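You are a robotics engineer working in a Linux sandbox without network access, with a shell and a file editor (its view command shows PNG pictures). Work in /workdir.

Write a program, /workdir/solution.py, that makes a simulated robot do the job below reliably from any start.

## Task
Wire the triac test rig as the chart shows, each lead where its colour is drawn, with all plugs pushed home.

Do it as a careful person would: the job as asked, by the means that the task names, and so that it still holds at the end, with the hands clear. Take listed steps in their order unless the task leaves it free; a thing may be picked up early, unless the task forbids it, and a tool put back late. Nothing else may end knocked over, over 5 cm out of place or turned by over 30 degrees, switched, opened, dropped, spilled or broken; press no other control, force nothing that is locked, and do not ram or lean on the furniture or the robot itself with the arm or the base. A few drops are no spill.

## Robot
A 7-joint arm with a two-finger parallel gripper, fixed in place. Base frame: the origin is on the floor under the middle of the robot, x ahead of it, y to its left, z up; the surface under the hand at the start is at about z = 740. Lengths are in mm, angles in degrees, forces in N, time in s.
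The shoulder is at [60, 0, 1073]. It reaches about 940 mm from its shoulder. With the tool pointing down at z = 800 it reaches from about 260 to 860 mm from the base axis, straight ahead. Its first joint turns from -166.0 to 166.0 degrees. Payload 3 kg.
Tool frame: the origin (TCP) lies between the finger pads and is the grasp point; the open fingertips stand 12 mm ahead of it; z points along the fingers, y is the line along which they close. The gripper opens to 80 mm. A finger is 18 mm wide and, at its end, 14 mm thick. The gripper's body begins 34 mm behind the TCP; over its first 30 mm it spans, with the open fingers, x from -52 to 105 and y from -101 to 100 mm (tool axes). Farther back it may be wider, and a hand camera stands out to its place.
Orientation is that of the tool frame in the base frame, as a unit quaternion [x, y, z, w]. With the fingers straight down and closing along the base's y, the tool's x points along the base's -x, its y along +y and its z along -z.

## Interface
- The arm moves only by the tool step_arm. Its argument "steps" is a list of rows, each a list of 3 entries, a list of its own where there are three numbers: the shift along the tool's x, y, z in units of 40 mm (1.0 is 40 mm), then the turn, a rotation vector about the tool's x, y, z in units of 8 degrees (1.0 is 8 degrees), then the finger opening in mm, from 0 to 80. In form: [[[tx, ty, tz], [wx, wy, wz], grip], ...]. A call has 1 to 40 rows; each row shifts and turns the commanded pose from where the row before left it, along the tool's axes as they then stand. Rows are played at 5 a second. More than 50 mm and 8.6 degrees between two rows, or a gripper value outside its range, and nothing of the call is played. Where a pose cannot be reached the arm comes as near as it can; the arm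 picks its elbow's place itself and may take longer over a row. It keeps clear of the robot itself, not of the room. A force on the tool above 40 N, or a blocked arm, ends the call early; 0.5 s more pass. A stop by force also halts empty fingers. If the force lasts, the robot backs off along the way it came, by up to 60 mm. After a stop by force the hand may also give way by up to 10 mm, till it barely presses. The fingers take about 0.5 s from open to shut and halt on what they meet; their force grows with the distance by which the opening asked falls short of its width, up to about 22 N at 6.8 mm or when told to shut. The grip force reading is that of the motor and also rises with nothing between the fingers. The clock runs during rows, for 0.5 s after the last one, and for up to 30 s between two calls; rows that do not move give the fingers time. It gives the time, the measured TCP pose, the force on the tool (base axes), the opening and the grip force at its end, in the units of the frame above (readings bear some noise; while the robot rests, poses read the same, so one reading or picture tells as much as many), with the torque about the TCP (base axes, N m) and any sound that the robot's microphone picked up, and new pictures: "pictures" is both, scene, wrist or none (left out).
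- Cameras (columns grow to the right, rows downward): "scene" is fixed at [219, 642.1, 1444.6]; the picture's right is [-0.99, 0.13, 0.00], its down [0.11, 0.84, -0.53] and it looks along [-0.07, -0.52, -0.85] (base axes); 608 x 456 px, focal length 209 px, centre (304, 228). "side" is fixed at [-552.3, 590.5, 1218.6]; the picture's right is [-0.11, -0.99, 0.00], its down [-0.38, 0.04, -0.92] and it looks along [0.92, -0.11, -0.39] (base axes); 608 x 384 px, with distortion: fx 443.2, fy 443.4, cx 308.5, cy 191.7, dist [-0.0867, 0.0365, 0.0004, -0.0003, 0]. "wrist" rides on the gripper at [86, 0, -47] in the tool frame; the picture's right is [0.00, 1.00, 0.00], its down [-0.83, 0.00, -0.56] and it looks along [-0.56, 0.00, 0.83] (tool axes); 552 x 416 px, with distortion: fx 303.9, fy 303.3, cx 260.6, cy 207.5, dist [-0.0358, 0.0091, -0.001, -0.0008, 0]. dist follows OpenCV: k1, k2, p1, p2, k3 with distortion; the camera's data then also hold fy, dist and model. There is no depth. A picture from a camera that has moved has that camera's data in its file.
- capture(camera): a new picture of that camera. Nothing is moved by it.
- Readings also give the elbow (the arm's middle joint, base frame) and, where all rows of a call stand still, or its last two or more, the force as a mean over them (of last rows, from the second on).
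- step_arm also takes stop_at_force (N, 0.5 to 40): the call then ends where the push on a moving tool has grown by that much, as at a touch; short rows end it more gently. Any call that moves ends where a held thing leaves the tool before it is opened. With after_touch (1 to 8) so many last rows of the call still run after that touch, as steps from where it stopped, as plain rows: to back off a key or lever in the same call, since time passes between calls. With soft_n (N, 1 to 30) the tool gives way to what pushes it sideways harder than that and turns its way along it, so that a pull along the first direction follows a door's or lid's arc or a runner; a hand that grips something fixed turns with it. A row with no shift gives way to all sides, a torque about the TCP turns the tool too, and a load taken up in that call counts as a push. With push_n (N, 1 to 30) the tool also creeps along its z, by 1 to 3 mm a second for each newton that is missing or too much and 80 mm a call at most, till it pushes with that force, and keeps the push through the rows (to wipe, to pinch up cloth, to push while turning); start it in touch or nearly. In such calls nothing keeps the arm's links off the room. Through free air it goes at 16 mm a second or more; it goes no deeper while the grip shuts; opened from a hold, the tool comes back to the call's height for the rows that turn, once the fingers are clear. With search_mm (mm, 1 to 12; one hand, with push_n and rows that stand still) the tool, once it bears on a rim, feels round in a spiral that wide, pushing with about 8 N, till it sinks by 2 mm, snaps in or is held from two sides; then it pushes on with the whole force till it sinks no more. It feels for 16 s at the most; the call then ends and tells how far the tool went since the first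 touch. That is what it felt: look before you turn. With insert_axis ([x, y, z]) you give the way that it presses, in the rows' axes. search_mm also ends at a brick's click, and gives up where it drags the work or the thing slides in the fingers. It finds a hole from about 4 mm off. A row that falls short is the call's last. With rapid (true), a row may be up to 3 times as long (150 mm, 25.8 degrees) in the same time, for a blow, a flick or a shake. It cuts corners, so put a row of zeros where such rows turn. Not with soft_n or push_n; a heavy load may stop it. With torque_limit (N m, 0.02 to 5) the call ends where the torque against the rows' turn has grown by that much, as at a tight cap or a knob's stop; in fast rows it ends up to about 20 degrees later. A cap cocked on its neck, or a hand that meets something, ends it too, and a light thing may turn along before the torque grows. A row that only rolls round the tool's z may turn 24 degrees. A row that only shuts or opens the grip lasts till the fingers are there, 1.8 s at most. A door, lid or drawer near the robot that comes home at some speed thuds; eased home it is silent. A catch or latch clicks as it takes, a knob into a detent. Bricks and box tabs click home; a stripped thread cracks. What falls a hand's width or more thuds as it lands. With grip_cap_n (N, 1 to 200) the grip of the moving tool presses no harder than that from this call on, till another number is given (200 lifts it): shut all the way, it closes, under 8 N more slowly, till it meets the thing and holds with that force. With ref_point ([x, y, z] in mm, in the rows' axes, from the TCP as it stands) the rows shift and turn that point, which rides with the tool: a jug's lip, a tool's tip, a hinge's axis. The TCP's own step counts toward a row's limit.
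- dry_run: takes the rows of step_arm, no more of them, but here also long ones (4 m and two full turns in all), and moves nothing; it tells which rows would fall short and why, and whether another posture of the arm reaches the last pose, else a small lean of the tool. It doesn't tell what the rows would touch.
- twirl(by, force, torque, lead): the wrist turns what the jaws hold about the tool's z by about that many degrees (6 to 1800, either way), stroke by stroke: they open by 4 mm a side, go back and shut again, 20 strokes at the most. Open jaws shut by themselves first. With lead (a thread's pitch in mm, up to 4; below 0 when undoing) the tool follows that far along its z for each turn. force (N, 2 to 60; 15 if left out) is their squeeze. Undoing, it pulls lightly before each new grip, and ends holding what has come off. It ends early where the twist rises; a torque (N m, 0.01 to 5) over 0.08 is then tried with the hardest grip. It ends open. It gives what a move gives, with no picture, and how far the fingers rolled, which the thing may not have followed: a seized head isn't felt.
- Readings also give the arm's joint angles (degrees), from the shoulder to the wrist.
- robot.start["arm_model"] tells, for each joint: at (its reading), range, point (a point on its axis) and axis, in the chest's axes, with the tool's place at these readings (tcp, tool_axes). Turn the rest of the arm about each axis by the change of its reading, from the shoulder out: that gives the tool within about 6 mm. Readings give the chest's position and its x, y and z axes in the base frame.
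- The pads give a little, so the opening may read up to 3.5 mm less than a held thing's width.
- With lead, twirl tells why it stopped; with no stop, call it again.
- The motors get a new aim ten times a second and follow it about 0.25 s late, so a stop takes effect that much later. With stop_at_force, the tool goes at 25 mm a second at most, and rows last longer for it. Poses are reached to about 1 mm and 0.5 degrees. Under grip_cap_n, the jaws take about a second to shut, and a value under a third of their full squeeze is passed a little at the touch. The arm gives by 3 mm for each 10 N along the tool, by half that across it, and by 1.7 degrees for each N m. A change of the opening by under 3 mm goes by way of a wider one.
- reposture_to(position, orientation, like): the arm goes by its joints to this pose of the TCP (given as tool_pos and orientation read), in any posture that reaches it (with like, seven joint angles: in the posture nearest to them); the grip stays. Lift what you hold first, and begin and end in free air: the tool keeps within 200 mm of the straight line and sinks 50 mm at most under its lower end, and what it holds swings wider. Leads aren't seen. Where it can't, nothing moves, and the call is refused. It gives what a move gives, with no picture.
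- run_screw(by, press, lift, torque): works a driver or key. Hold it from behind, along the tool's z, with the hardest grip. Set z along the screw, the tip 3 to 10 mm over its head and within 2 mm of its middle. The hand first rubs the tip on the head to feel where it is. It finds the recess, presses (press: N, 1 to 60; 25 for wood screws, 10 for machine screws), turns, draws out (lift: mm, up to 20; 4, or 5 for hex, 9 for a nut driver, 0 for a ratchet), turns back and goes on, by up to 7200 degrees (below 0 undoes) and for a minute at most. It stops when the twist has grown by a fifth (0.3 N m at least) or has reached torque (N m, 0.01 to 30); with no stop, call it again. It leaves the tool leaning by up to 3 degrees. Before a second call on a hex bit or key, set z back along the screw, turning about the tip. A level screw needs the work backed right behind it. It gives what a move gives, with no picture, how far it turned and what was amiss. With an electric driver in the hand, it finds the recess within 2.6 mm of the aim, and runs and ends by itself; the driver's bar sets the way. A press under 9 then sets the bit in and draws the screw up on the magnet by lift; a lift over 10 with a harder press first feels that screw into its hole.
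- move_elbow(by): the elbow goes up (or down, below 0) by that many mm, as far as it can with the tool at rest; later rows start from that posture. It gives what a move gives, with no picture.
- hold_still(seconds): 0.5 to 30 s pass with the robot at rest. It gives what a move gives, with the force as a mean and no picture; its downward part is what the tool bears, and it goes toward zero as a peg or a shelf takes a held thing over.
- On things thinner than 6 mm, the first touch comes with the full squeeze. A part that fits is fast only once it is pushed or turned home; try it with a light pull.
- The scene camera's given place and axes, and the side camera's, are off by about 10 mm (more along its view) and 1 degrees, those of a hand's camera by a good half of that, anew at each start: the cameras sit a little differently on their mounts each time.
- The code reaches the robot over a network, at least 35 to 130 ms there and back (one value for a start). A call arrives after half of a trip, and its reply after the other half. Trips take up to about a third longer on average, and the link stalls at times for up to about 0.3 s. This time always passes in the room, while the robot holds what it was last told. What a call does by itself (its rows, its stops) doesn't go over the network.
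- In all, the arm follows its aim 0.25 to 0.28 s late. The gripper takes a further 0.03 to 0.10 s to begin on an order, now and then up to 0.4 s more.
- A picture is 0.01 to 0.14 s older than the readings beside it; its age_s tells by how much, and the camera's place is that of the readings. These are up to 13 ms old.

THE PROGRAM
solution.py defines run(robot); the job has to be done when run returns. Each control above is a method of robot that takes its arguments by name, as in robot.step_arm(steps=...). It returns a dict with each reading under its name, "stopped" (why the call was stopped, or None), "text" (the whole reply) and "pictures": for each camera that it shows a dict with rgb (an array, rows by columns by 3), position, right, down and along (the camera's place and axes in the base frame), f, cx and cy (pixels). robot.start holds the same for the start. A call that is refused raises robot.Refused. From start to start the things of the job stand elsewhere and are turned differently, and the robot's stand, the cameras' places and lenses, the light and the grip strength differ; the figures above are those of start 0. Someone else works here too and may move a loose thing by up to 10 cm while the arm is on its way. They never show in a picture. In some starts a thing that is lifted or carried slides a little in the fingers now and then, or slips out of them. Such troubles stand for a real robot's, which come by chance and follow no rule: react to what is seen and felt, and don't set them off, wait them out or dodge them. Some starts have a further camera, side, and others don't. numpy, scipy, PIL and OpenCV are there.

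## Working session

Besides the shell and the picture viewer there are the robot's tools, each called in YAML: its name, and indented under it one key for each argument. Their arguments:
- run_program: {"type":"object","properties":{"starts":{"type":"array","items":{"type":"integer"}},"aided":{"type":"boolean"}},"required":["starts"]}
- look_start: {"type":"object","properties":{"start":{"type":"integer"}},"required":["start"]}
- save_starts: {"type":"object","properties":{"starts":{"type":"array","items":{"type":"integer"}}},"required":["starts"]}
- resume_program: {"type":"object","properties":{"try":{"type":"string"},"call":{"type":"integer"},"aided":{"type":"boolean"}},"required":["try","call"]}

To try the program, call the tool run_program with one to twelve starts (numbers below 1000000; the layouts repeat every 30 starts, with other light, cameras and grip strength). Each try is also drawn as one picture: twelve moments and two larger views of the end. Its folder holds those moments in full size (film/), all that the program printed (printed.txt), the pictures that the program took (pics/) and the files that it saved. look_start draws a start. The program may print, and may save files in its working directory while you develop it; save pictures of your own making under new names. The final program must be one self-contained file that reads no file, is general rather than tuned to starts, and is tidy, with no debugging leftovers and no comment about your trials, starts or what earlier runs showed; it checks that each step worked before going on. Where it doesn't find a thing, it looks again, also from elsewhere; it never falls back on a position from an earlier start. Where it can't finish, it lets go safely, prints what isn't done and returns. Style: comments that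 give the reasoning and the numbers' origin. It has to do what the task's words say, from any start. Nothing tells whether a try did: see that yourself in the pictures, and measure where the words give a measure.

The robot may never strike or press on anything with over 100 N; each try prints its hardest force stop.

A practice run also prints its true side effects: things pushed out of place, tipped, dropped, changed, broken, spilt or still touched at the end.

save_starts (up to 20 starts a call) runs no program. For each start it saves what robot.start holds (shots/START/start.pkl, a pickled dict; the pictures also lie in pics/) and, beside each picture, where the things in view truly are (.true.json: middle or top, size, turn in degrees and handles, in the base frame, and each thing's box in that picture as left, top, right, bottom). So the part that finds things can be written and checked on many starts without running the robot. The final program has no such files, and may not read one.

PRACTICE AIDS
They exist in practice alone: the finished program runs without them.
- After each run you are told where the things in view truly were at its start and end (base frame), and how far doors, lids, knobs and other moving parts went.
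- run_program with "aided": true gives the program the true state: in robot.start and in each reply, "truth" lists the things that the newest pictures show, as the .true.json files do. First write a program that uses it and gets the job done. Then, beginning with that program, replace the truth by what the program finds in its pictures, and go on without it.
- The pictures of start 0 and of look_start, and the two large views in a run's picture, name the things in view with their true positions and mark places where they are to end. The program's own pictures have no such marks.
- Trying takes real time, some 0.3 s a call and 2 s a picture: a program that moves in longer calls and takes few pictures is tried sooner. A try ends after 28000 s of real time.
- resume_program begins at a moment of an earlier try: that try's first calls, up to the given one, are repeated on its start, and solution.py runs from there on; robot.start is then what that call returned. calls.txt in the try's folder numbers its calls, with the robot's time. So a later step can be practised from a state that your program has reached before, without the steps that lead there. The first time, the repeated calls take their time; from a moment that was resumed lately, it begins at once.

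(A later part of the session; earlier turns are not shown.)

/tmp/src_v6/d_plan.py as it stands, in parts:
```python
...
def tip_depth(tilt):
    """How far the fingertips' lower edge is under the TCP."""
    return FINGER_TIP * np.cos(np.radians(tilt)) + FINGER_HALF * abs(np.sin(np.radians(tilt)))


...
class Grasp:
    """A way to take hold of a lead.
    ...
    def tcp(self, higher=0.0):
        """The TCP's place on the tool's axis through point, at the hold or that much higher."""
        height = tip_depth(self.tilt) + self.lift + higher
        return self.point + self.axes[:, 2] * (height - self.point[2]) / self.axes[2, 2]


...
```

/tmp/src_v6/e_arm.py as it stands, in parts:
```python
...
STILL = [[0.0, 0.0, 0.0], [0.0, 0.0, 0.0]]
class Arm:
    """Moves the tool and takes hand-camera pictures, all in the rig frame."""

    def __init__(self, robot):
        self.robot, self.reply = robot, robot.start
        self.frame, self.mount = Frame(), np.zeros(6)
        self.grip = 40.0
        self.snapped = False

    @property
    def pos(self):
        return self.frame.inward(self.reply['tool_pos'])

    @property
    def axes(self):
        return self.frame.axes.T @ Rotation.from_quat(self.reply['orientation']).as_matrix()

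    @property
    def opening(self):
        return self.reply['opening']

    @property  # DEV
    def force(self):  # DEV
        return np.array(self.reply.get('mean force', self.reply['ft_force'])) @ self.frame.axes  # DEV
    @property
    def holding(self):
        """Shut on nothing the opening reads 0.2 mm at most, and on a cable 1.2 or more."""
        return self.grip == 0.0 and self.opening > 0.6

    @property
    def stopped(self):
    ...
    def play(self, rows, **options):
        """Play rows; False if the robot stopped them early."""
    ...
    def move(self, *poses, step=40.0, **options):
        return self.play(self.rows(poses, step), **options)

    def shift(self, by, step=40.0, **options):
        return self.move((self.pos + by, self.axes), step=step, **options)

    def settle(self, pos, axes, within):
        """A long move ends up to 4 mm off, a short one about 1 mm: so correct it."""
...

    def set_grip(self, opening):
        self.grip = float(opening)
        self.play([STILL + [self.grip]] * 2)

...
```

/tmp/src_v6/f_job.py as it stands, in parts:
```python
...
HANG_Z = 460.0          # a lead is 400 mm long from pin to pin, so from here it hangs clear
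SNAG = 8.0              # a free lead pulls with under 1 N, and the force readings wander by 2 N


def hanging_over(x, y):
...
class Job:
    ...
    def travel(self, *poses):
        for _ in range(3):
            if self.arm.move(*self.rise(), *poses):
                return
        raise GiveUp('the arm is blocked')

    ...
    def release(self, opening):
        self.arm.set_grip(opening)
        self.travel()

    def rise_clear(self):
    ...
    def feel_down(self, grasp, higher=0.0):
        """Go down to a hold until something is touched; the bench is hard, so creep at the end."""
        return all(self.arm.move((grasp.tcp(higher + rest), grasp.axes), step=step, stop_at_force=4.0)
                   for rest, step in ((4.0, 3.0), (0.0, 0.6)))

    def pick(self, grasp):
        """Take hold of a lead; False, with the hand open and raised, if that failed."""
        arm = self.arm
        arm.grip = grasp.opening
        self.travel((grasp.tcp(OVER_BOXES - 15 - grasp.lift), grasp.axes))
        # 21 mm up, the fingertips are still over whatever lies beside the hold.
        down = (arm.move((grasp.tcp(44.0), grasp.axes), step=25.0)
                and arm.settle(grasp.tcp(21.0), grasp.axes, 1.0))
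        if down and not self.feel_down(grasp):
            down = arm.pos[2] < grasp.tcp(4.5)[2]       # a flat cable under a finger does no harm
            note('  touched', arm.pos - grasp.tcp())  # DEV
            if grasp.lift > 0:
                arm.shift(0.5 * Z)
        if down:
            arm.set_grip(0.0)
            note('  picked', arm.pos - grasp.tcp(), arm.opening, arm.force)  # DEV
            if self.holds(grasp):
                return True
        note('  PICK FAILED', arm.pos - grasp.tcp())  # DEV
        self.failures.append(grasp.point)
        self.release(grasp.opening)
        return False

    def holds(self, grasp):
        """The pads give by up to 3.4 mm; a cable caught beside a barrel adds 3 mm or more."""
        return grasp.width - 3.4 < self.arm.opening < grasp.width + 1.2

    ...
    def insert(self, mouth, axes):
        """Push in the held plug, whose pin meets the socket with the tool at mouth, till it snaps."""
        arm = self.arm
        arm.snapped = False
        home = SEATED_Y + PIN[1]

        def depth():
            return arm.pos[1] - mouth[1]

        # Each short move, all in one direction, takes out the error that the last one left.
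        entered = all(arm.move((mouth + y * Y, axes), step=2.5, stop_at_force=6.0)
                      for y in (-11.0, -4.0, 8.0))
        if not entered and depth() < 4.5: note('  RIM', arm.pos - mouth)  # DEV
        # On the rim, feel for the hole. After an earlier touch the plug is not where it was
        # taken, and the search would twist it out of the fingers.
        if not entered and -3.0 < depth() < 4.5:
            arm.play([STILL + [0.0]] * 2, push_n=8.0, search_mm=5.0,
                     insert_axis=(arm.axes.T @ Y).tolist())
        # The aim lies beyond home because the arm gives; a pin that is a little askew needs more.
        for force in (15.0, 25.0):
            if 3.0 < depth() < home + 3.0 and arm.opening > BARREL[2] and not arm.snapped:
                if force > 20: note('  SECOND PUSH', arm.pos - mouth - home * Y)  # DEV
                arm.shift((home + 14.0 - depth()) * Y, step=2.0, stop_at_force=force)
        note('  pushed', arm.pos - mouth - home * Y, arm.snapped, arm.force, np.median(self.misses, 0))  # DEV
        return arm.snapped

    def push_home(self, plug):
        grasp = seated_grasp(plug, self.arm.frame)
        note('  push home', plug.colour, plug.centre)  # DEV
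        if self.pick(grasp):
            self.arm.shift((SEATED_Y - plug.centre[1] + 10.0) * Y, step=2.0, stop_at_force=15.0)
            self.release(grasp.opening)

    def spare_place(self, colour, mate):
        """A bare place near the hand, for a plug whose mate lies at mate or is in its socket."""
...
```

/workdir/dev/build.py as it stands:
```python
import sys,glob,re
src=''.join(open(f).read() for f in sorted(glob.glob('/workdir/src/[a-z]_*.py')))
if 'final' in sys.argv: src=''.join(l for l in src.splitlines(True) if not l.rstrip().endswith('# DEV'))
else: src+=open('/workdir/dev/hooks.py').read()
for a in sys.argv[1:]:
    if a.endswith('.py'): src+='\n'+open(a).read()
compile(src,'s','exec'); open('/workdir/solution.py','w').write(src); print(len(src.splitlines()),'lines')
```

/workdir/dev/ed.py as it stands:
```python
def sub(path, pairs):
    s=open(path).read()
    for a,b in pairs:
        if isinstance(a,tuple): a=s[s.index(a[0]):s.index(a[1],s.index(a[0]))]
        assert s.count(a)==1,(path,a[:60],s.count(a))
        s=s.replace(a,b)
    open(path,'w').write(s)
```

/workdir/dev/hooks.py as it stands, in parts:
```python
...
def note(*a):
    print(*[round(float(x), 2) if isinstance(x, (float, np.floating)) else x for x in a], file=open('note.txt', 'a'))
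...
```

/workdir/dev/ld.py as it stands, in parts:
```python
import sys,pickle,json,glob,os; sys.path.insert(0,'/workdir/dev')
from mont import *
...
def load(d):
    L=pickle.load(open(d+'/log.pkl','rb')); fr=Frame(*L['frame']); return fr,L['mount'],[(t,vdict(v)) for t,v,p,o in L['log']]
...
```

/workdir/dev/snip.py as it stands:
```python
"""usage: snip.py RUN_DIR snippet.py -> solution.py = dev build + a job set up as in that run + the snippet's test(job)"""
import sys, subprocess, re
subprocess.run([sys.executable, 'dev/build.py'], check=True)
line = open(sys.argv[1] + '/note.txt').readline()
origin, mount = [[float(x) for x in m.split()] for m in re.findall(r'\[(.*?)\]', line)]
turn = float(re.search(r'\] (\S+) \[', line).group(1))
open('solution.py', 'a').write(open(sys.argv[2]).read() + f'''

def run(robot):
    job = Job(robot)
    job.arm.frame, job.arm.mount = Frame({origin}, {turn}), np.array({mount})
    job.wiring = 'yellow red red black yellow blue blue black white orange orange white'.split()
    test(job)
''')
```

```bash
cd /workdir; grep 'TRUE\|pushed' runs/022_start122/note.txt | sed 's/the force on the tool changed by as much as was asked.*/F/; s/  */ /g' | cut -c1-150
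```

```text
 pushed [ 1.1 1.1 -1.4] True [-1.6 0.7 0.9] [0. 0. 0.]
 TRUE snap blue plug [ 47.3 -10.3 31.5] tool [ 47.1 -18.8 41. ] F [-1.6 0.7 0.9] stopped in row 8: F
 TRUE press blue plug [ 47.3 -10.3 31.5] tool [ 47.1 -18.7 41. ] F [ 1.1 -9.4 1.8] None
 TRUE open blue plug [ 47.3 -10.3 32.5] tool [ 47.1 -18.7 41. ] F [-0.3 -0. 0. ] None
 pushed [ 0.4 -2. 1.2] True [ 0.4 -6.3 0.9] [ 0.5 0. -0.7]
 TRUE snap blue plug [-19.2 -11.7 32.5] tool [-19. -22.2 42.8] F [ 0.4 -6.3 0.9] stopped in row 2: it sank and bears again, or is held from two sides;
 TRUE press blue plug [-19.2 -10.3 32.5] tool [-18.9 -20.9 42.7] F [ 0.8 -7.7 1.9] None
 TRUE open blue plug [-19.2 -10.3 32.5] tool [-18.9 -20.9 42.7] F [-0.2 -0.2 -0.2] None
 pushed [-0.5 -0.9 -1.1] True [ 4. -4.8 1.8] [1.1 0. 0. ]
 TRUE snap red plug [-165.6 -11.1 31.5] tool [-165.4 -21. 40.8] F [ 4. -4.8 1.8] stopped in row 7: F
 TRUE press red plug [-164.9 -10.4 31.5] tool [-165.3 -21. 40.8] F [ 7.1 -10.2 4.5] None
 TRUE open red plug [-164.9 -10.4 32.5] tool [-165.3 -21. 41. ] F [ 0.1 0.1 -0.2] None
 pushed [-0.1 -1. -0.3] True [ 0.4 -1.8 -0.8] [ 0.9 0. -0.4]
 TRUE snap red plug [-231.3 -10.4 32.5] tool [-231.2 -21.4 42.2] F [ 0.4 -1.8 -0.8] stopped in row 9: F
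 TRUE press red plug [-231.3 -10.4 32.5] tool [-231.2 -21.4 42.3] F [ 1.4 -9.2 3.3] None
 TRUE open red plug [-231.3 -10.4 32.5] tool [-231.2 -21.4 42.2] F [-0.2 0.2 -0.1] None
 pushed [ 0.2 -0.6 -0.7] True [-2.1 -1.3 -0.8] [ 0.8 0. -0.7]
 TRUE snap yellow plug [-270.9 -10.4 32.5] tool [-271. -21.8 41.2] F [-2.1 -1.3 -0.8] stopped in row 9: F
 TRUE press yellow plug [-270.9 -10.4 32.5] tool [-271. -21.8 41.2] F [ 0.3 -9.4 -0.6] None
 TRUE open yellow plug [-270.9 -10.4 32.5] tool [-271. -21.8 41.2] F [ 0.1 -0.2 -0. ] None
 pushed [-0.1 -1.4 -0.1] True [-0.3 -2.4 -0.9] [ 0.9 0. -0.8]
 TRUE snap yellow plug [-58.8 -10.3 32.5] tool [-59.1 -19.4 40.9] F [-0.3 -2.4 -0.9] stopped in row 9: F
 TRUE press yellow plug [-58.8 -10.3 32.5] tool [-59.1 -19.5 40.8] F [ 0.6 -9.6 1.8] None
 TRUE open yellow plug [-58.8 -10.3 32.5] tool [-59.1 -19.5 40.8] F [ 0.1 -0.2 -0.2] None
 pushed [-0. 0.3 0.1] True [-0.4 -0.6 1. ] [ 0.9 0. -0.9]
 TRUE snap blue plug [ 47.3 -10.3 32.5] tool [166.9 -20. 41.9] F [-0.4 -0.6 1. ] stopped in row 10: F
 TRUE press blue plug [ 47.3 -10.3 32.5] tool [166.8 -19.9 42. ] F [ 0.3 -10.2 2.9] None
 TRUE open blue plug [ 47.3 -10.3 32.5] tool [166.9 -19.9 42. ] F [ 0. -0.3 0.1] None
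 pushed [ 0.3 -1.5 0.6] True [ 0.1 0.4 -0.1] [ 0.9 0. -0.8]
 TRUE snap black plug [ 172.5 -136.8 4.5] tool [233.2 -21.2 43.4] F [ 0.1 0.4 -0.1] stopped in row 8: F
 TRUE press black plug [ 172.5 -136.8 4.5] tool [233.2 -21.2 43.4] F [ 0.4 -9.7 2.9] None
 TRUE open black plug [ 172.5 -136.8 4.5] tool [233.2 -21.2 43.4] F [-0.1 0.1 -0.2] None
 pushed [-0.2 -0.6 -0.5] True [-0.6 0.2 0.1] [ 0.9 0. -0.7]
 TRUE snap white plug [126.5 -10.3 31.5] tool [126.8 -22.1 40.4] F [-0.6 0.2 0.1] stopped in row 9: F
 TRUE press white plug [126.5 -10.3 31.5] tool [126.8 -22.1 40.3] F [ 0.7 -9.6 2.8] None
 TRUE open white plug [126.5 -10.3 32.5] tool [126.8 -22.1 40.4] F [-0.1 -0.1 -0.3] None
 pushed [-0. -0.9 1.2] True [ 0.1 -6.3 1.2] [ 0.9 0. -0.8]
 TRUE snap white plug [272.8 -10.9 32.5] tool [272.9 -19.6 43. ] F [ 0.1 -6.3 1.2] stopped in row 2: it sank and bears again, or is held from two side
 TRUE press white plug [273.5 -10.2 32.5] tool [273. -18.7 43.1] F [-0.6 -8.6 3.2] None
 TRUE open white plug [272.8 -10.9 32.5] tool [273. -18.7 43.1] F [-0.2 -0.4 0.3] None
 pushed [-0.4 -1.5 0.1] True [ 0.6 -1.6 0.6] [ 0.9 0. -0.7]
 TRUE snap black plug [ 86.9 -10.3 32.5] tool [ 86.5 -27.6 40.8] F [ 0.6 -1.6 0.6] stopped in row 9: F
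 TRUE press black plug [ 86.9 -10.3 32.5] tool [ 86.5 -27.6 40.9] F [ 1.4 -8.8 1.7] None
 TRUE open black plug [ 86.9 -10.3 32.5] tool [ 86.5 -27.6 40.9] F [ 0. -0.2 -0.1] None
 pushed [-0. -1.3 0.2] True [ 0.3 -1.3 0.6] [ 0.9 0. -0.7]
 TRUE snap black plug [-125.3 -10.4 32.5] tool [-125.1 -21.8 41.3] F [ 0.3 -1.3 0.6] stopped in row 7: F
 TRUE press black plug [-125.3 -10.4 32.5] tool [-125.3 -21.8 41.4] F [ 2.5 -8.8 0.7] None
 TRUE open black plug [-125.3 -10.4 32.5] tool [-125.2 -21.9 41.4] F [0.1 0. 0.3] None
```

```bash
cd /workdir; grep -h '^rig' runs/02[012]_*/note.txt | sed 's/[][]/ /g' | awk '{printf "%s ", $4}'; echo; grep '^check' runs/022_start122/note.txt; cat > /tmp/exp2.py <<'EOF'

def test(job):
    arm = job.arm
    for rep in range(6):
        for mode in ('plain', 'cap', 'steps'):
            g = Grasp(np.array([-60.0 + 40 * rep, -262.0, 2.0]), 10.0 * rep - 20, (0.0, 10.0)[rep % 2], -4.0, 24.0, 4.0)
            arm.grip = 24.0
            arm.move((g.tcp(30.0), g.axes), step=25.0); arm.settle(g.tcp(15.0), g.axes, 1.0)
            job.feel_down(g)
            arm.shift(-0.7 * Z)
            f0, z0, t0 = arm.force, arm.pos[2], arm.reply['time']
            arm.grip = 0.0
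            if mode == 'plain': arm.play([STILL + [0.0]] * 2)
            elif mode == 'cap':
                arm.play([STILL + [0.0]] * 2, grip_cap_n=6.0)
            else: arm.play([STILL + [float(o)] for o in (20, 16, 12, 8, 4, 0)])
            print(mode, 'F0', f0, 'z %.1f' % z0, '->', arm.force, 'z %.1f' % arm.pos[2], 'op', arm.opening, 'dt %.1f' % (arm.reply['time'] - t0), (arm.reply['stopped'] or '')[:30])
            arm.shift(10 * Z, grip_cap_n=200.0)
EOF
python dev/snip.py runs/022_start122 /tmp/exp2.py
```

```text
743.4 741.2 741.8 741.1 740.6 741.3 741.4 740.5 740.3 740.6 742.4 740.8 741.7 741.5 742.1 740.8 740.2 741.2 740.1 740.6 741.4 740.8 741.2 739.9 741.5 
check empty [] 0:-15.6/-13.9 1:-14.2/-13.5 2:-14.3/-14.0 3:-11.9/-13.4/-12.3 4:-14.6/-14.6/-13.9 5:-13.6/-13.7/-13.6/-13.8 6:-13.6/-13.9/-13.3 7:-12.2/-12.8/-11.5 8:-13.0/-14.0/-13.7 9:-13.0/-13.7 10:-13.1/-14.0 11:-12.5/-14.1
1626 lines
```

run_program:
  starts: [122]
  aided: true

```text
start 122: the program ran to its end; ended at 165 s after 141 calls; force stops 2, the hardest at 40 N; side effects: none; picture: runs/023_start122/film.png
truly, at the start (base frame, mm): red lead middle [79.0, 591.0, 744.0]; red plug middle [159.0, 663.0, 747.0], turned -62.0 degrees; red plug middle [182.0, 622.0, 746.0], turned -62.0 degrees; yellow lead middle [289.0, 455.0, 743.0]; yellow plug middle [345.0, 547.0, 746.0], turned -45.0 degrees; yellow plug middle [380.0, 514.0, 746.0], turned -45.0 degrees; blue lead middle [138.0, 640.0, 743.0]; blue plug middle [159.0, 746.0, 746.0], turned -24.0 degrees; blue plug middle [203.0, 726.0, 746.0], turned -24.0 degrees; black lead middle [306.0, 355.0, 743.0]; black plug middle [361.0, 448.0, 746.0], turned -43.0 degrees; black plug middle [396.0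, 415.0, 746.0], turned -43.0 degrees; white lead middle [172.0, 493.0, 743.0]; white plug middle [244.0, 574.0, 746.0], turned -54.0 degrees; white plug middle [272.0, 535.0, 746.0], turned -54.0 degrees; orange lead middle [438.0, 324.0, 743.0]
truly, at the end (base frame, mm): red lead middle [79.0, 591.0, 744.0]; red plug middle [159.0, 663.0, 747.0], turned -62.0 degrees; red plug middle [182.0, 622.0, 746.0], turned -62.0 degrees; yellow lead middle [283.0, 461.0, 743.0]; yellow plug middle [346.0, 548.0, 746.0], turned -46.0 degrees; yellow plug middle [379.0, 512.0, 746.0], turned -49.0 degrees; blue lead middle [138.0, 640.0, 743.0]; blue plug middle [159.0, 746.0, 746.0], turned -24.0 degrees; blue plug middle [203.0, 726.0, 746.0], turned -24.0 degrees; black lead middle [296.0, 359.0, 743.0]; black plug middle [347.0, 446.0, 746.0], turned -56.0 degrees; black plug middle [396.0, 415.0, 746.0], turned -44.0 degrees; white lead middle [170.0, 493.0, 743.0]; white plug middle [241.0, 568.0, 746.0], turned -56.0 degrees; white plug middle [273.0, 535.0, 746.0], turned -52.0 degrees; orange lead middle [438.0, 324.0, 743.0]
plain F0 [ 0.1 -1.3  2.9] z 14.2 -> [-0.7 -0.3  2.9] z 14.2 op 0.1 dt 1.1 
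cap F0 [0.1 0.  3.2] z 10.9 -> [-0.2 -0.5  3.1] z 10.8 op 3.2 dt 2.0 
steps F0 [ 0.1 -0.6  2.3] z 11.0 -> [ 1.3 -0.3  3.4] z 10.9 op 2.4 dt 2.8 
plain F0 [0.5 0.9 2.4] z 15.1 -> [1.1 0.3 3.3] z 15.1 op 0.0 dt 1.2 
cap F0 [ 1.2 -1.2  3. ] z 12.2 -> [-0.4 -0.6  3. ] z 12.2 op 3.3 dt 2.2 
steps F0 [-0.4  0.6 -0.2] z 12.3 -> [ 0.3 -0.3  1.4] z 11.9 op 2.6 dt 2.7 
plain F0 [ 0.  -0.6  0.8] z 10.7 -> [0.1 0.  0. ] z 10.7 op 0.0 dt 1.2 
cap F0 [ 0.4 -0.5  3.1] z 10.7 -> [-0.  -0.   0.5] z 10.7 op 0.0 dt 2.1 
steps F0 [ 0.1 -0.1  0.2] z 10.7 -> [-0.  -0.2 -0. ] z 10.8 op 0.0 dt 1.8 
plain F0 [-1.1 -1.6  4. ] z 12.3 -> [ 1.3 -0.   3.4] z 12.5 op 0.1 dt 1.2 
cap F0 [-0.7  0.6  2.5] z 12.3 -> [0.1 0.1 2.3] z 12.4 op 0.2 dt 2.2 
steps F0 [-0.1 -0.4  2.8] z 12.2 -> [ 0.1 -0.6  3. ] z 12.7 op 0.0 dt 2.2 
plain F0 [-0.5  1.2  4. ] z 14.1 -> [1.5 1.  6.2] z 14.1 op 0.0 dt 1.2 
cap F0 [-0.1 -1.8  3. ] z 14.1 -> [ 0.7 -0.4  3.3] z 14.3 op 0.0 dt 2.4 
steps F0 [-0.5 -1.1  3.4] z 10.8 -> [ 0.3 -0.8  3.7] z 10.8 op 2.9 dt 1.6 stopped in row 5: the force on
plain F0 [ 2.  -0.7  3.3] z 12.3 -> [1.9 0.5 5. ] z 12.2 op 0.0 dt 1.2 
cap F0 [-0.4  2.2  2.6] z 12.2 -> [-0.3  0.4  3.8] z 12.0 op 0.4 dt 1.9 
steps F0 [ 1.2 -2.5  3.4] z 12.3 -> [ 1.3 -2.2  4.1] z 12.2 op 16.2 dt 1.1 stopped in row 3: the force on
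```

```bash
cd /workdir; cat > /tmp/exp2.py <<'EOF'

def test(job):
    arm = job.arm
    for rep in range(12):
        for mode in ('plain', 'up'):
            g = Grasp(np.array([-300.0 + 10 * rep, -150.0 - 8 * rep, 2.0]), 5.0 * rep - 20, (0.0, 10.0, 5.0)[rep % 3], -3.0, 24.0, 4.0)
            arm.grip = 24.0
            arm.move((g.tcp(25.0), g.axes), step=25.0); arm.settle(g.tcp(12.0), g.axes, 1.0)
            ok = job.feel_down(g)
            f0, z0 = arm.force, arm.pos[2]
            if mode == 'up': arm.shift(0.7 * Z)
            f1, z1 = arm.force, arm.pos[2]
            arm.set_grip(0.0)
            print(mode, ok, 'F0 %.1f z %.1f -> %.1f z %.1f -> %.1f z %.1f' % (f0[2], z0 - tip_depth(g.tilt), f1[2], z1- tip_depth(g.tilt), arm.force[2], arm.pos[2]- tip_depth(g.tilt)), 'op', arm.opening, (arm.reply['stopped'] or '')[:30])
            arm.grip = 24.0
            arm.shift(10 * Z)
EOF
python dev/snip.py runs/022_start122 /tmp/exp2.py
```

```text
1626 lines
```

run_program:
  starts: [122]
  aided: true

```text
start 122: the program ran to its end; ended at 198 s after 180 calls; force stops 0; side effects: none; picture: runs/024_start122/film.png
truly, at the start (base frame, mm): red lead middle [79.0, 591.0, 744.0]; red plug middle [159.0, 663.0, 747.0], turned -62.0 degrees; red plug middle [182.0, 622.0, 746.0], turned -62.0 degrees; yellow lead middle [289.0, 455.0, 743.0]; yellow plug middle [345.0, 547.0, 746.0], turned -45.0 degrees; yellow plug middle [380.0, 514.0, 746.0], turned -45.0 degrees; blue lead middle [138.0, 640.0, 743.0]; blue plug middle [159.0, 746.0, 746.0], turned -24.0 degrees; blue plug middle [203.0, 726.0, 746.0], turned -24.0 degrees; black lead middle [306.0, 355.0, 743.0]; black plug middle [361.0, 448.0, 746.0], turned -43.0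 degrees; black plug middle [396.0, 415.0, 746.0], turned -43.0 degrees; white lead middle [172.0, 493.0, 743.0]; white plug middle [244.0, 574.0, 746.0], turned -54.0 degrees; white plug middle [272.0, 535.0, 746.0], turned -54.0 degrees; orange lead middle [438.0, 324.0, 743.0]
truly, at the end (base frame, mm): red lead middle [84.0, 589.0, 744.0]; red plug middle [153.0, 683.0, 746.0], turned -45.0 degrees; red plug middle [184.0, 621.0, 746.0], turned -56.0 degrees; yellow lead middle [289.0, 455.0, 743.0]; yellow plug middle [345.0, 547.0, 746.0], turned -45.0 degrees; yellow plug middle [380.0, 514.0, 746.0], turned -45.0 degrees; blue lead middle [138.0, 640.0, 743.0]; blue plug middle [160.0, 746.0, 746.0], turned -27.0 degrees; blue plug middle [203.0, 726.0, 746.0], turned -24.0 degrees; black lead middle [306.0, 355.0, 743.0]; black plug middle [361.0, 448.0, 746.0], turned -43.0 degrees; black plug middle [396.0, 415.0, 746.0], turned -43.0 degrees; white lead middle [172.0, 493.0, 743.0]; white plug middle [244.0, 574.0, 746.0], turned -54.0 degrees; white plug middle [272.0, 535.0, 746.0], turned -54.0 degrees; orange lead middle [438.0, 324.0, 743.0]
plain True F0 0.0 z -1.3 -> 0.0 z -1.3 -> 0.0 z -1.2 op 0.1 
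up False F0 1.5 z -1.0 -> -0.9 z -0.1 -> -0.0 z -0.2 op 0.0 
plain False F0 -0.2 z -1.3 -> -0.2 z -1.3 -> 0.5 z -1.0 op 0.4 
up True F0 2.8 z -1.1 -> 1.6 z -1.2 -> 1.3 z -1.2 op 0.0 
plain True F0 0.9 z -1.0 -> 0.9 z -1.0 -> 2.0 z -1.1 op 0.0 
up False F0 0.0 z -1.0 -> 0.5 z 0.2 -> -0.1 z 0.2 op 0.0 
plain False F0 0.1 z -1.3 -> 0.1 z -1.3 -> 0.3 z -1.2 op 0.1 
up False F0 0.0 z -1.1 -> -0.3 z -1.2 -> 0.1 z -1.0 op 0.2 
plain True F0 2.8 z -1.1 -> 2.8 z -1.1 -> 2.8 z -1.1 op 0.3 
up True F0 2.5 z -1.2 -> 2.5 z -1.2 -> 2.7 z -1.4 op 0.0 
plain False F0 0.7 z -0.9 -> 0.7 z -0.9 -> -0.1 z -0.9 op 0.2 
up False F0 0.7 z -1.1 -> -0.5 z -1.1 -> 0.1 z -0.2 op 0.0 
plain True F0 0.9 z -1.1 -> 0.9 z -1.1 -> 0.2 z -1.1 op 0.1 
up False F0 0.0 z -1.0 -> -0.1 z -1.0 -> 0.0 z -1.1 op 0.1 
plain False F0 0.8 z -1.3 -> 0.8 z -1.3 -> -0.2 z -1.3 op 0.0 
up False F0 -0.5 z -1.1 -> -0.5 z 0.0 -> -0.3 z 0.1 op 0.0 
plain False F0 1.4 z 2.0 -> 1.4 z 2.0 -> 1.9 z 1.8 op 0.0 
up False F0 3.0 z 1.7 -> 1.1 z 1.9 -> 1.1 z 2.3 op 0.0 
plain False F0 1.7 z 2.2 -> 1.7 z 2.2 -> 2.1 z 2.2 op 0.2 
up False F0 0.4 z -1.1 -> -0.2 z 0.0 -> 0.0 z -0.1 op 2.6 
plain False F0 2.7 z 1.7 -> 2.7 z 1.7 -> 2.8 z 1.6 op 0.1 
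up False F0 2.8 z 1.7 -> 2.1 z 1.7 -> 1.4 z 2.0 op 0.0 
plain False F0 1.1 z 1.7 -> 1.1 z 1.7 -> 2.3 z 1.5 op 0.0 
up False F0 1.2 z 2.0 -> 0.9 z 2.1 -> 0.8 z 2.2 op 0.0
```

```bash
cd /workdir; cat dev/ed.py; cat > /tmp/e1.py <<'EOF'
import sys; sys.path.insert(0, '/workdir/dev')
from ed import sub
sub('src/e_arm.py', [
(("    @property  # DEV\n", "    @property\n    def holding"), '''    @property
    def force(self):
        return np.array(self.reply['ft_force']) @ self.frame.axes

'''),
('''    def set_grip(self, opening):
''', '''    def press(self, way, force, **options):
        """Creep along way till the tool pushes with that force."""
        self.play([STILL + [self.grip]] * 5, push_n=force, insert_axis=(self.axes.T @ way).tolist(),
                  **options)

    def set_grip(self, opening):
'''),
])
EOF
python /tmp/e1.py; sed -n 26,45p src/e_arm.py
```

```text
def sub(path, pairs):
    s=open(path).read()
    for a,b in pairs:
        if isinstance(a,tuple): a=s[s.index(a[0]):s.index(a[1],s.index(a[0]))]
        assert s.count(a)==1,(path,a[:60],s.count(a))
        s=s.replace(a,b)
    open(path,'w').write(s)

    @property
    def opening(self):
        return self.reply['opening']

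    @property
    def force(self):
        return np.array(self.reply['ft_force']) @ self.frame.axes

    @property
    def holding(self):
        """Shut on nothing the opening reads 0.2 mm at most, and on a cable 1.2 or more."""
        return self.grip == 0.0 and self.opening > 0.6

    @property
    def stopped(self):
        return bool(self.reply['stopped'])

    @property
    def azimuth(self):
```

```bash
cd /workdir; cat > /tmp/e2.py <<'EOF'
import sys; sys.path.insert(0, '/workdir/dev')
from ed import sub
sub('src/e_arm.py', [
(('    def press(self', '    def set_grip'), '''    def press(self, way, force, rows, **options):
        """For so many rows, creep along way and keep pushing with that force."""
        self.play([STILL + [self.grip]] * rows, push_n=force,
                  insert_axis=(self.axes.T @ way).tolist(), **options)

'''),
])
sub('src/f_job.py', [
('''SNAG = 8.0              # a free lead pulls with under 1 N, and the force readings wander by 2 N
''', '''SNAG = 8.0              # a free lead pulls with under 1 N, and the force readings wander by 2 N
HOME_PUSH = 12.0        # a pin slides in its socket at about 8 N, a barrel in the fingers at 18 N
'''),
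('''        self.arm.set_grip(opening)
        self.travel()
''', '''        """Open the hand and raise it, with the fingers kept from scraping up the boxes' faces."""
        arm = self.arm
        arm.set_grip(opening)
        if arm.pos[1] > -15.0:      # the tilted fingertips reach 11 to 13 mm ahead
            arm.shift((-18.0 - arm.pos[1]) * Y, step=3.0)
        self.travel()
'''),
(('''        if down and not self.feel_down(grasp):''', '''        note('  PICK FAILED'''), '''        if down and not self.feel_down(grasp):
            down = arm.pos[2] < grasp.tcp(4.5)[2]       # a flat cable under a finger does no harm
            note('  touched', arm.pos - grasp.tcp())  # DEV
        for _ in range(2 if down else 0):
            # Fingers that bear on the bench as they shut may jam on it, which stops the robot.
            if arm.force[2] > 1.0 or (arm.stopped and grasp.lift > 0):
                note('  ease', arm.force)  # DEV
                arm.shift(0.6 * Z)
            arm.set_grip(0.0)
            note('  picked', arm.pos - grasp.tcp(), arm.opening, arm.force)  # DEV
            if self.holds(grasp):
                return True
            if not arm.stopped:
                break
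'''),
('''            arm.play([STILL + [0.0]] * 2, push_n=8.0, search_mm=5.0,
                     insert_axis=(arm.axes.T @ Y).tolist())
''', '''            arm.press(Y, 8.0, 2, search_mm=5.0)
'''),
('''        note('  pushed', arm.pos''', '''        # It snaps up to 2 mm short of home, and a stop by force lets the hand give way.
        if arm.snapped:
            arm.press(Y, HOME_PUSH, 5)
        note('  pushed', arm.pos'''),
('''step=2.0, stop_at_force=15.0)
            self.release(grasp.opening)
''', '''step=2.0, stop_at_force=15.0)
            self.arm.press(Y, HOME_PUSH, 5)
            self.release(grasp.opening)
'''),
])
EOF
python /tmp/e2.py; python dev/build.py; python dev/chk.py; grep -n "def pick" -A32 src/f_job.py | head -50
```

```text
1644 lines
undefined set()
attrs {'shape', 'argmin', '__dict__', 'min'}
unused {'run', 'time'}
221:    def pick(self, grasp):
222-        """Take hold of a lead; False, with the hand open and raised, if that failed."""
223-        arm = self.arm
224-        arm.grip = grasp.opening
225-        self.travel((grasp.tcp(OVER_BOXES - 15 - grasp.lift), grasp.axes))
226-        # 21 mm up, the fingertips are still over whatever lies beside the hold.
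227-        down = (arm.move((grasp.tcp(44.0), grasp.axes), step=25.0)
228-                and arm.settle(grasp.tcp(21.0), grasp.axes, 1.0))
229-        if down and not self.feel_down(grasp):
230-            down = arm.pos[2] < grasp.tcp(4.5)[2]       # a flat cable under a finger does no harm
231-            note('  touched', arm.pos - grasp.tcp())  # DEV
232-        for _ in range(2 if down else 0):
233-            # Fingers that bear on the bench as they shut may jam on it, which stops the robot.
234-            if arm.force[2] > 1.0 or (arm.stopped and grasp.lift > 0):
235-                note('  ease', arm.force)  # DEV
236-                arm.shift(0.6 * Z)
237-            arm.set_grip(0.0)
238-            note('  picked', arm.pos - grasp.tcp(), arm.opening, arm.force)  # DEV
239-            if self.holds(grasp):
240-                return True
241-            if not arm.stopped:
242-                break
243-        note('  PICK FAILED', arm.pos - grasp.tcp())  # DEV
244-        self.failures.append(grasp.point)
245-        self.release(grasp.opening)
246-        return False
247-
248-    def holds(self, grasp):
249-        """The pads give by up to 3.4 mm; a cable caught beside a barrel adds 3 mm or more."""
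250-        return grasp.width - 3.4 < self.arm.opening < grasp.width + 1.2
251-
252-    def held(self, plug, grasp):
253-        """The plug in the tool frame: centred and squared up, with the height and pitch it had."""
--
464:    def pick_cable(self, colour):
465-        """Take a lead by its cable, trying the four barest stretches: the hold, or None."""
466-        tried = []
467-        for stretch in self.bench.stretches(colour):
468-            if (len(tried) < 4 and not self.hopeless(stretch)
469-                    and all(np.linalg.norm(stretch.centre - point) > 25.0 for point in tried)):
470-                tried.append(stretch.centre)
471-                seen = self.inspect(stretch)
472-                grasp = seen and cable_grasp(*seen, self.arm.frame, self.taken)
473-                if seen: note_grasp(seen[1], seen[0], grasp)  # DEV
474-                if grasp and self.pick(grasp):
475-                    return grasp
476-        return None
477-
478-    def draw_out(self, colour, grasp):
479-        """Draw out a lead that is held by its cable; if it is loose, lay it along the bench's front."""
```

```bash
cd /workdir; cat > /tmp/e3.py <<'EOF'
import sys; sys.path.insert(0, '/workdir/dev')
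from ed import sub
sub('src/f_job.py', [
(('''        for _ in range(2 if down else 0):''', '''        note('  PICK FAILED'''), '''        if down and self.shut_on(grasp):
            return True
'''),
('''    def pick(self, grasp):
''', '''    def shut_on(self, grasp):
        """Shut the fingers at a hold, and tell whether they have it.

        Where they bear on the bench they may jam on it, which stops the robot: so ease them off."""
        arm = self.arm
        for _ in range(2):
            if arm.force[2] > 1.0 or (arm.stopped and grasp.lift > 0):
                note('  ease', arm.force)  # DEV
                arm.shift(0.6 * Z)
            arm.set_grip(0.0)
            note('  picked', arm.pos - grasp.tcp(), arm.opening, arm.force)  # DEV
            if self.holds(grasp) or not arm.stopped:
                break
        return self.holds(grasp)

    def pick(self, grasp):
'''),
])
EOF
python /tmp/e3.py; python dev/build.py; for d in runs/019_* runs/02[01]_*; do echo $(grep -h '^rig' $d/note.txt | sed 's/[][]/ /g' | awk '{print $4, $6,$7,$8}') $(grep '  pushed' $d/note.txt | tail -1 | sed 's/.*\[//; s/\]//') $(grep -c RIM $d/note.txt); done | sort -n; python - <<'EOF'
import json,glob
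s=set()
for f in glob.glob('/workdir/shots/*/pics/*scene*.true.json'):
    d=json.load(open(f)); th=[v for v in d.values() if isinstance(v,list)][0]
    s.add(min(t['centre'][2] for t in th if 'plug' in t['name']))
print(s)
EOF
```

```text
1650 lines
738.8 3.5 -1.4 3. 0.3 0. -0.4 3
739.8 2.9 -7.8 -1.3 0.3 0. -0.5 1
739.9 -0.2 2.5 -2.9 -1.4 0. -0.9 2
740. -1.6 3.9 11.7 0.3 0. -0.4 1
740.1 2.8 -6.1 16.7 -1.2 0. -0.6 0
740.2 -3.2 0.8 8.4 0.4 0. -0.6 4
740.3 -1.5 -3.5 -0.2 -0.2 0. -0.4 0
740.5 -0.9 0.3 11.7 -1. 0. -0.4 0
740.6 -1.1 -0.4 -6.6 -0.7 0. -0.4 0
740.6 1.7 -5.6 -1.3 -1.3 0. -0.8 2
740.6 10.2 -2.4 1.3 0.2 0. -0.2 0
740.8 -1. -4.4 -1.5 0.3 0. -0.7 1
740.8 -5.5 -3.6 -1.2 -1.1 0. -0.5 2
740.8 -6.9 3.6 4.6 0.5 0. -0.7 1
740.8 -7.8 1.4 5.8 -1.1 0. -0.9 2
740.9 3.6 -4.3 -8.2 -0.6 0. -0.3 0
741. -2.2 -0. -5.2 0.8 0. -0.7 3
741. -6.3 -1.8 -3.7 1.2 0. -0.3 1
741. 0.2 3.2 -7.9 0.8 0. -0.4 2
741. 2.1 0.2 -5. -0.8 0. -0.6 1
741.1 2.2 0.3 4.8 1.5 0. -0.9 2
741.2 -4.6 -2.5 6.3 0.2 0. -0.5 1
741.2 1.8 1.7 10.6 1.3 0. -0.9 3
741.2 4.6 -2.2 2.9 -1. 0. -0.4 2
741.3 1.6 1.2 -0. -0.7 0. -0.2 0
741.4 -0.4 -2.8 -3.6 -0.6 0. -0.6 1
741.4 -5.4 7.3 0.9 0.3 0. -0.3 0
741.5 -1.1 4.3 5.8 0.5 0. -0.6 2
741.5 0.9 -1.9 3.7 -1.3 0. -0.4 1
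741.7 -2. -4.2 -1.1 0.9 0. -0.4 4
741.7 -6.4 2.5 -0.4 -0.2 0. -0.4 1
741.8 0.4 1.9 2.7 0.4 0. -0.4 1
742. 3. -0.8 -3.7 -0.9 0. -0.3 1
742.1 -2.9 4. -17.8 -1. 0. -0.7 1
742.4 1.6 0.9 8. 0.7 0. -0.6 1
743.4 1.6 -3. 8.9 0. 0. -0.9 2
{746.0}
```

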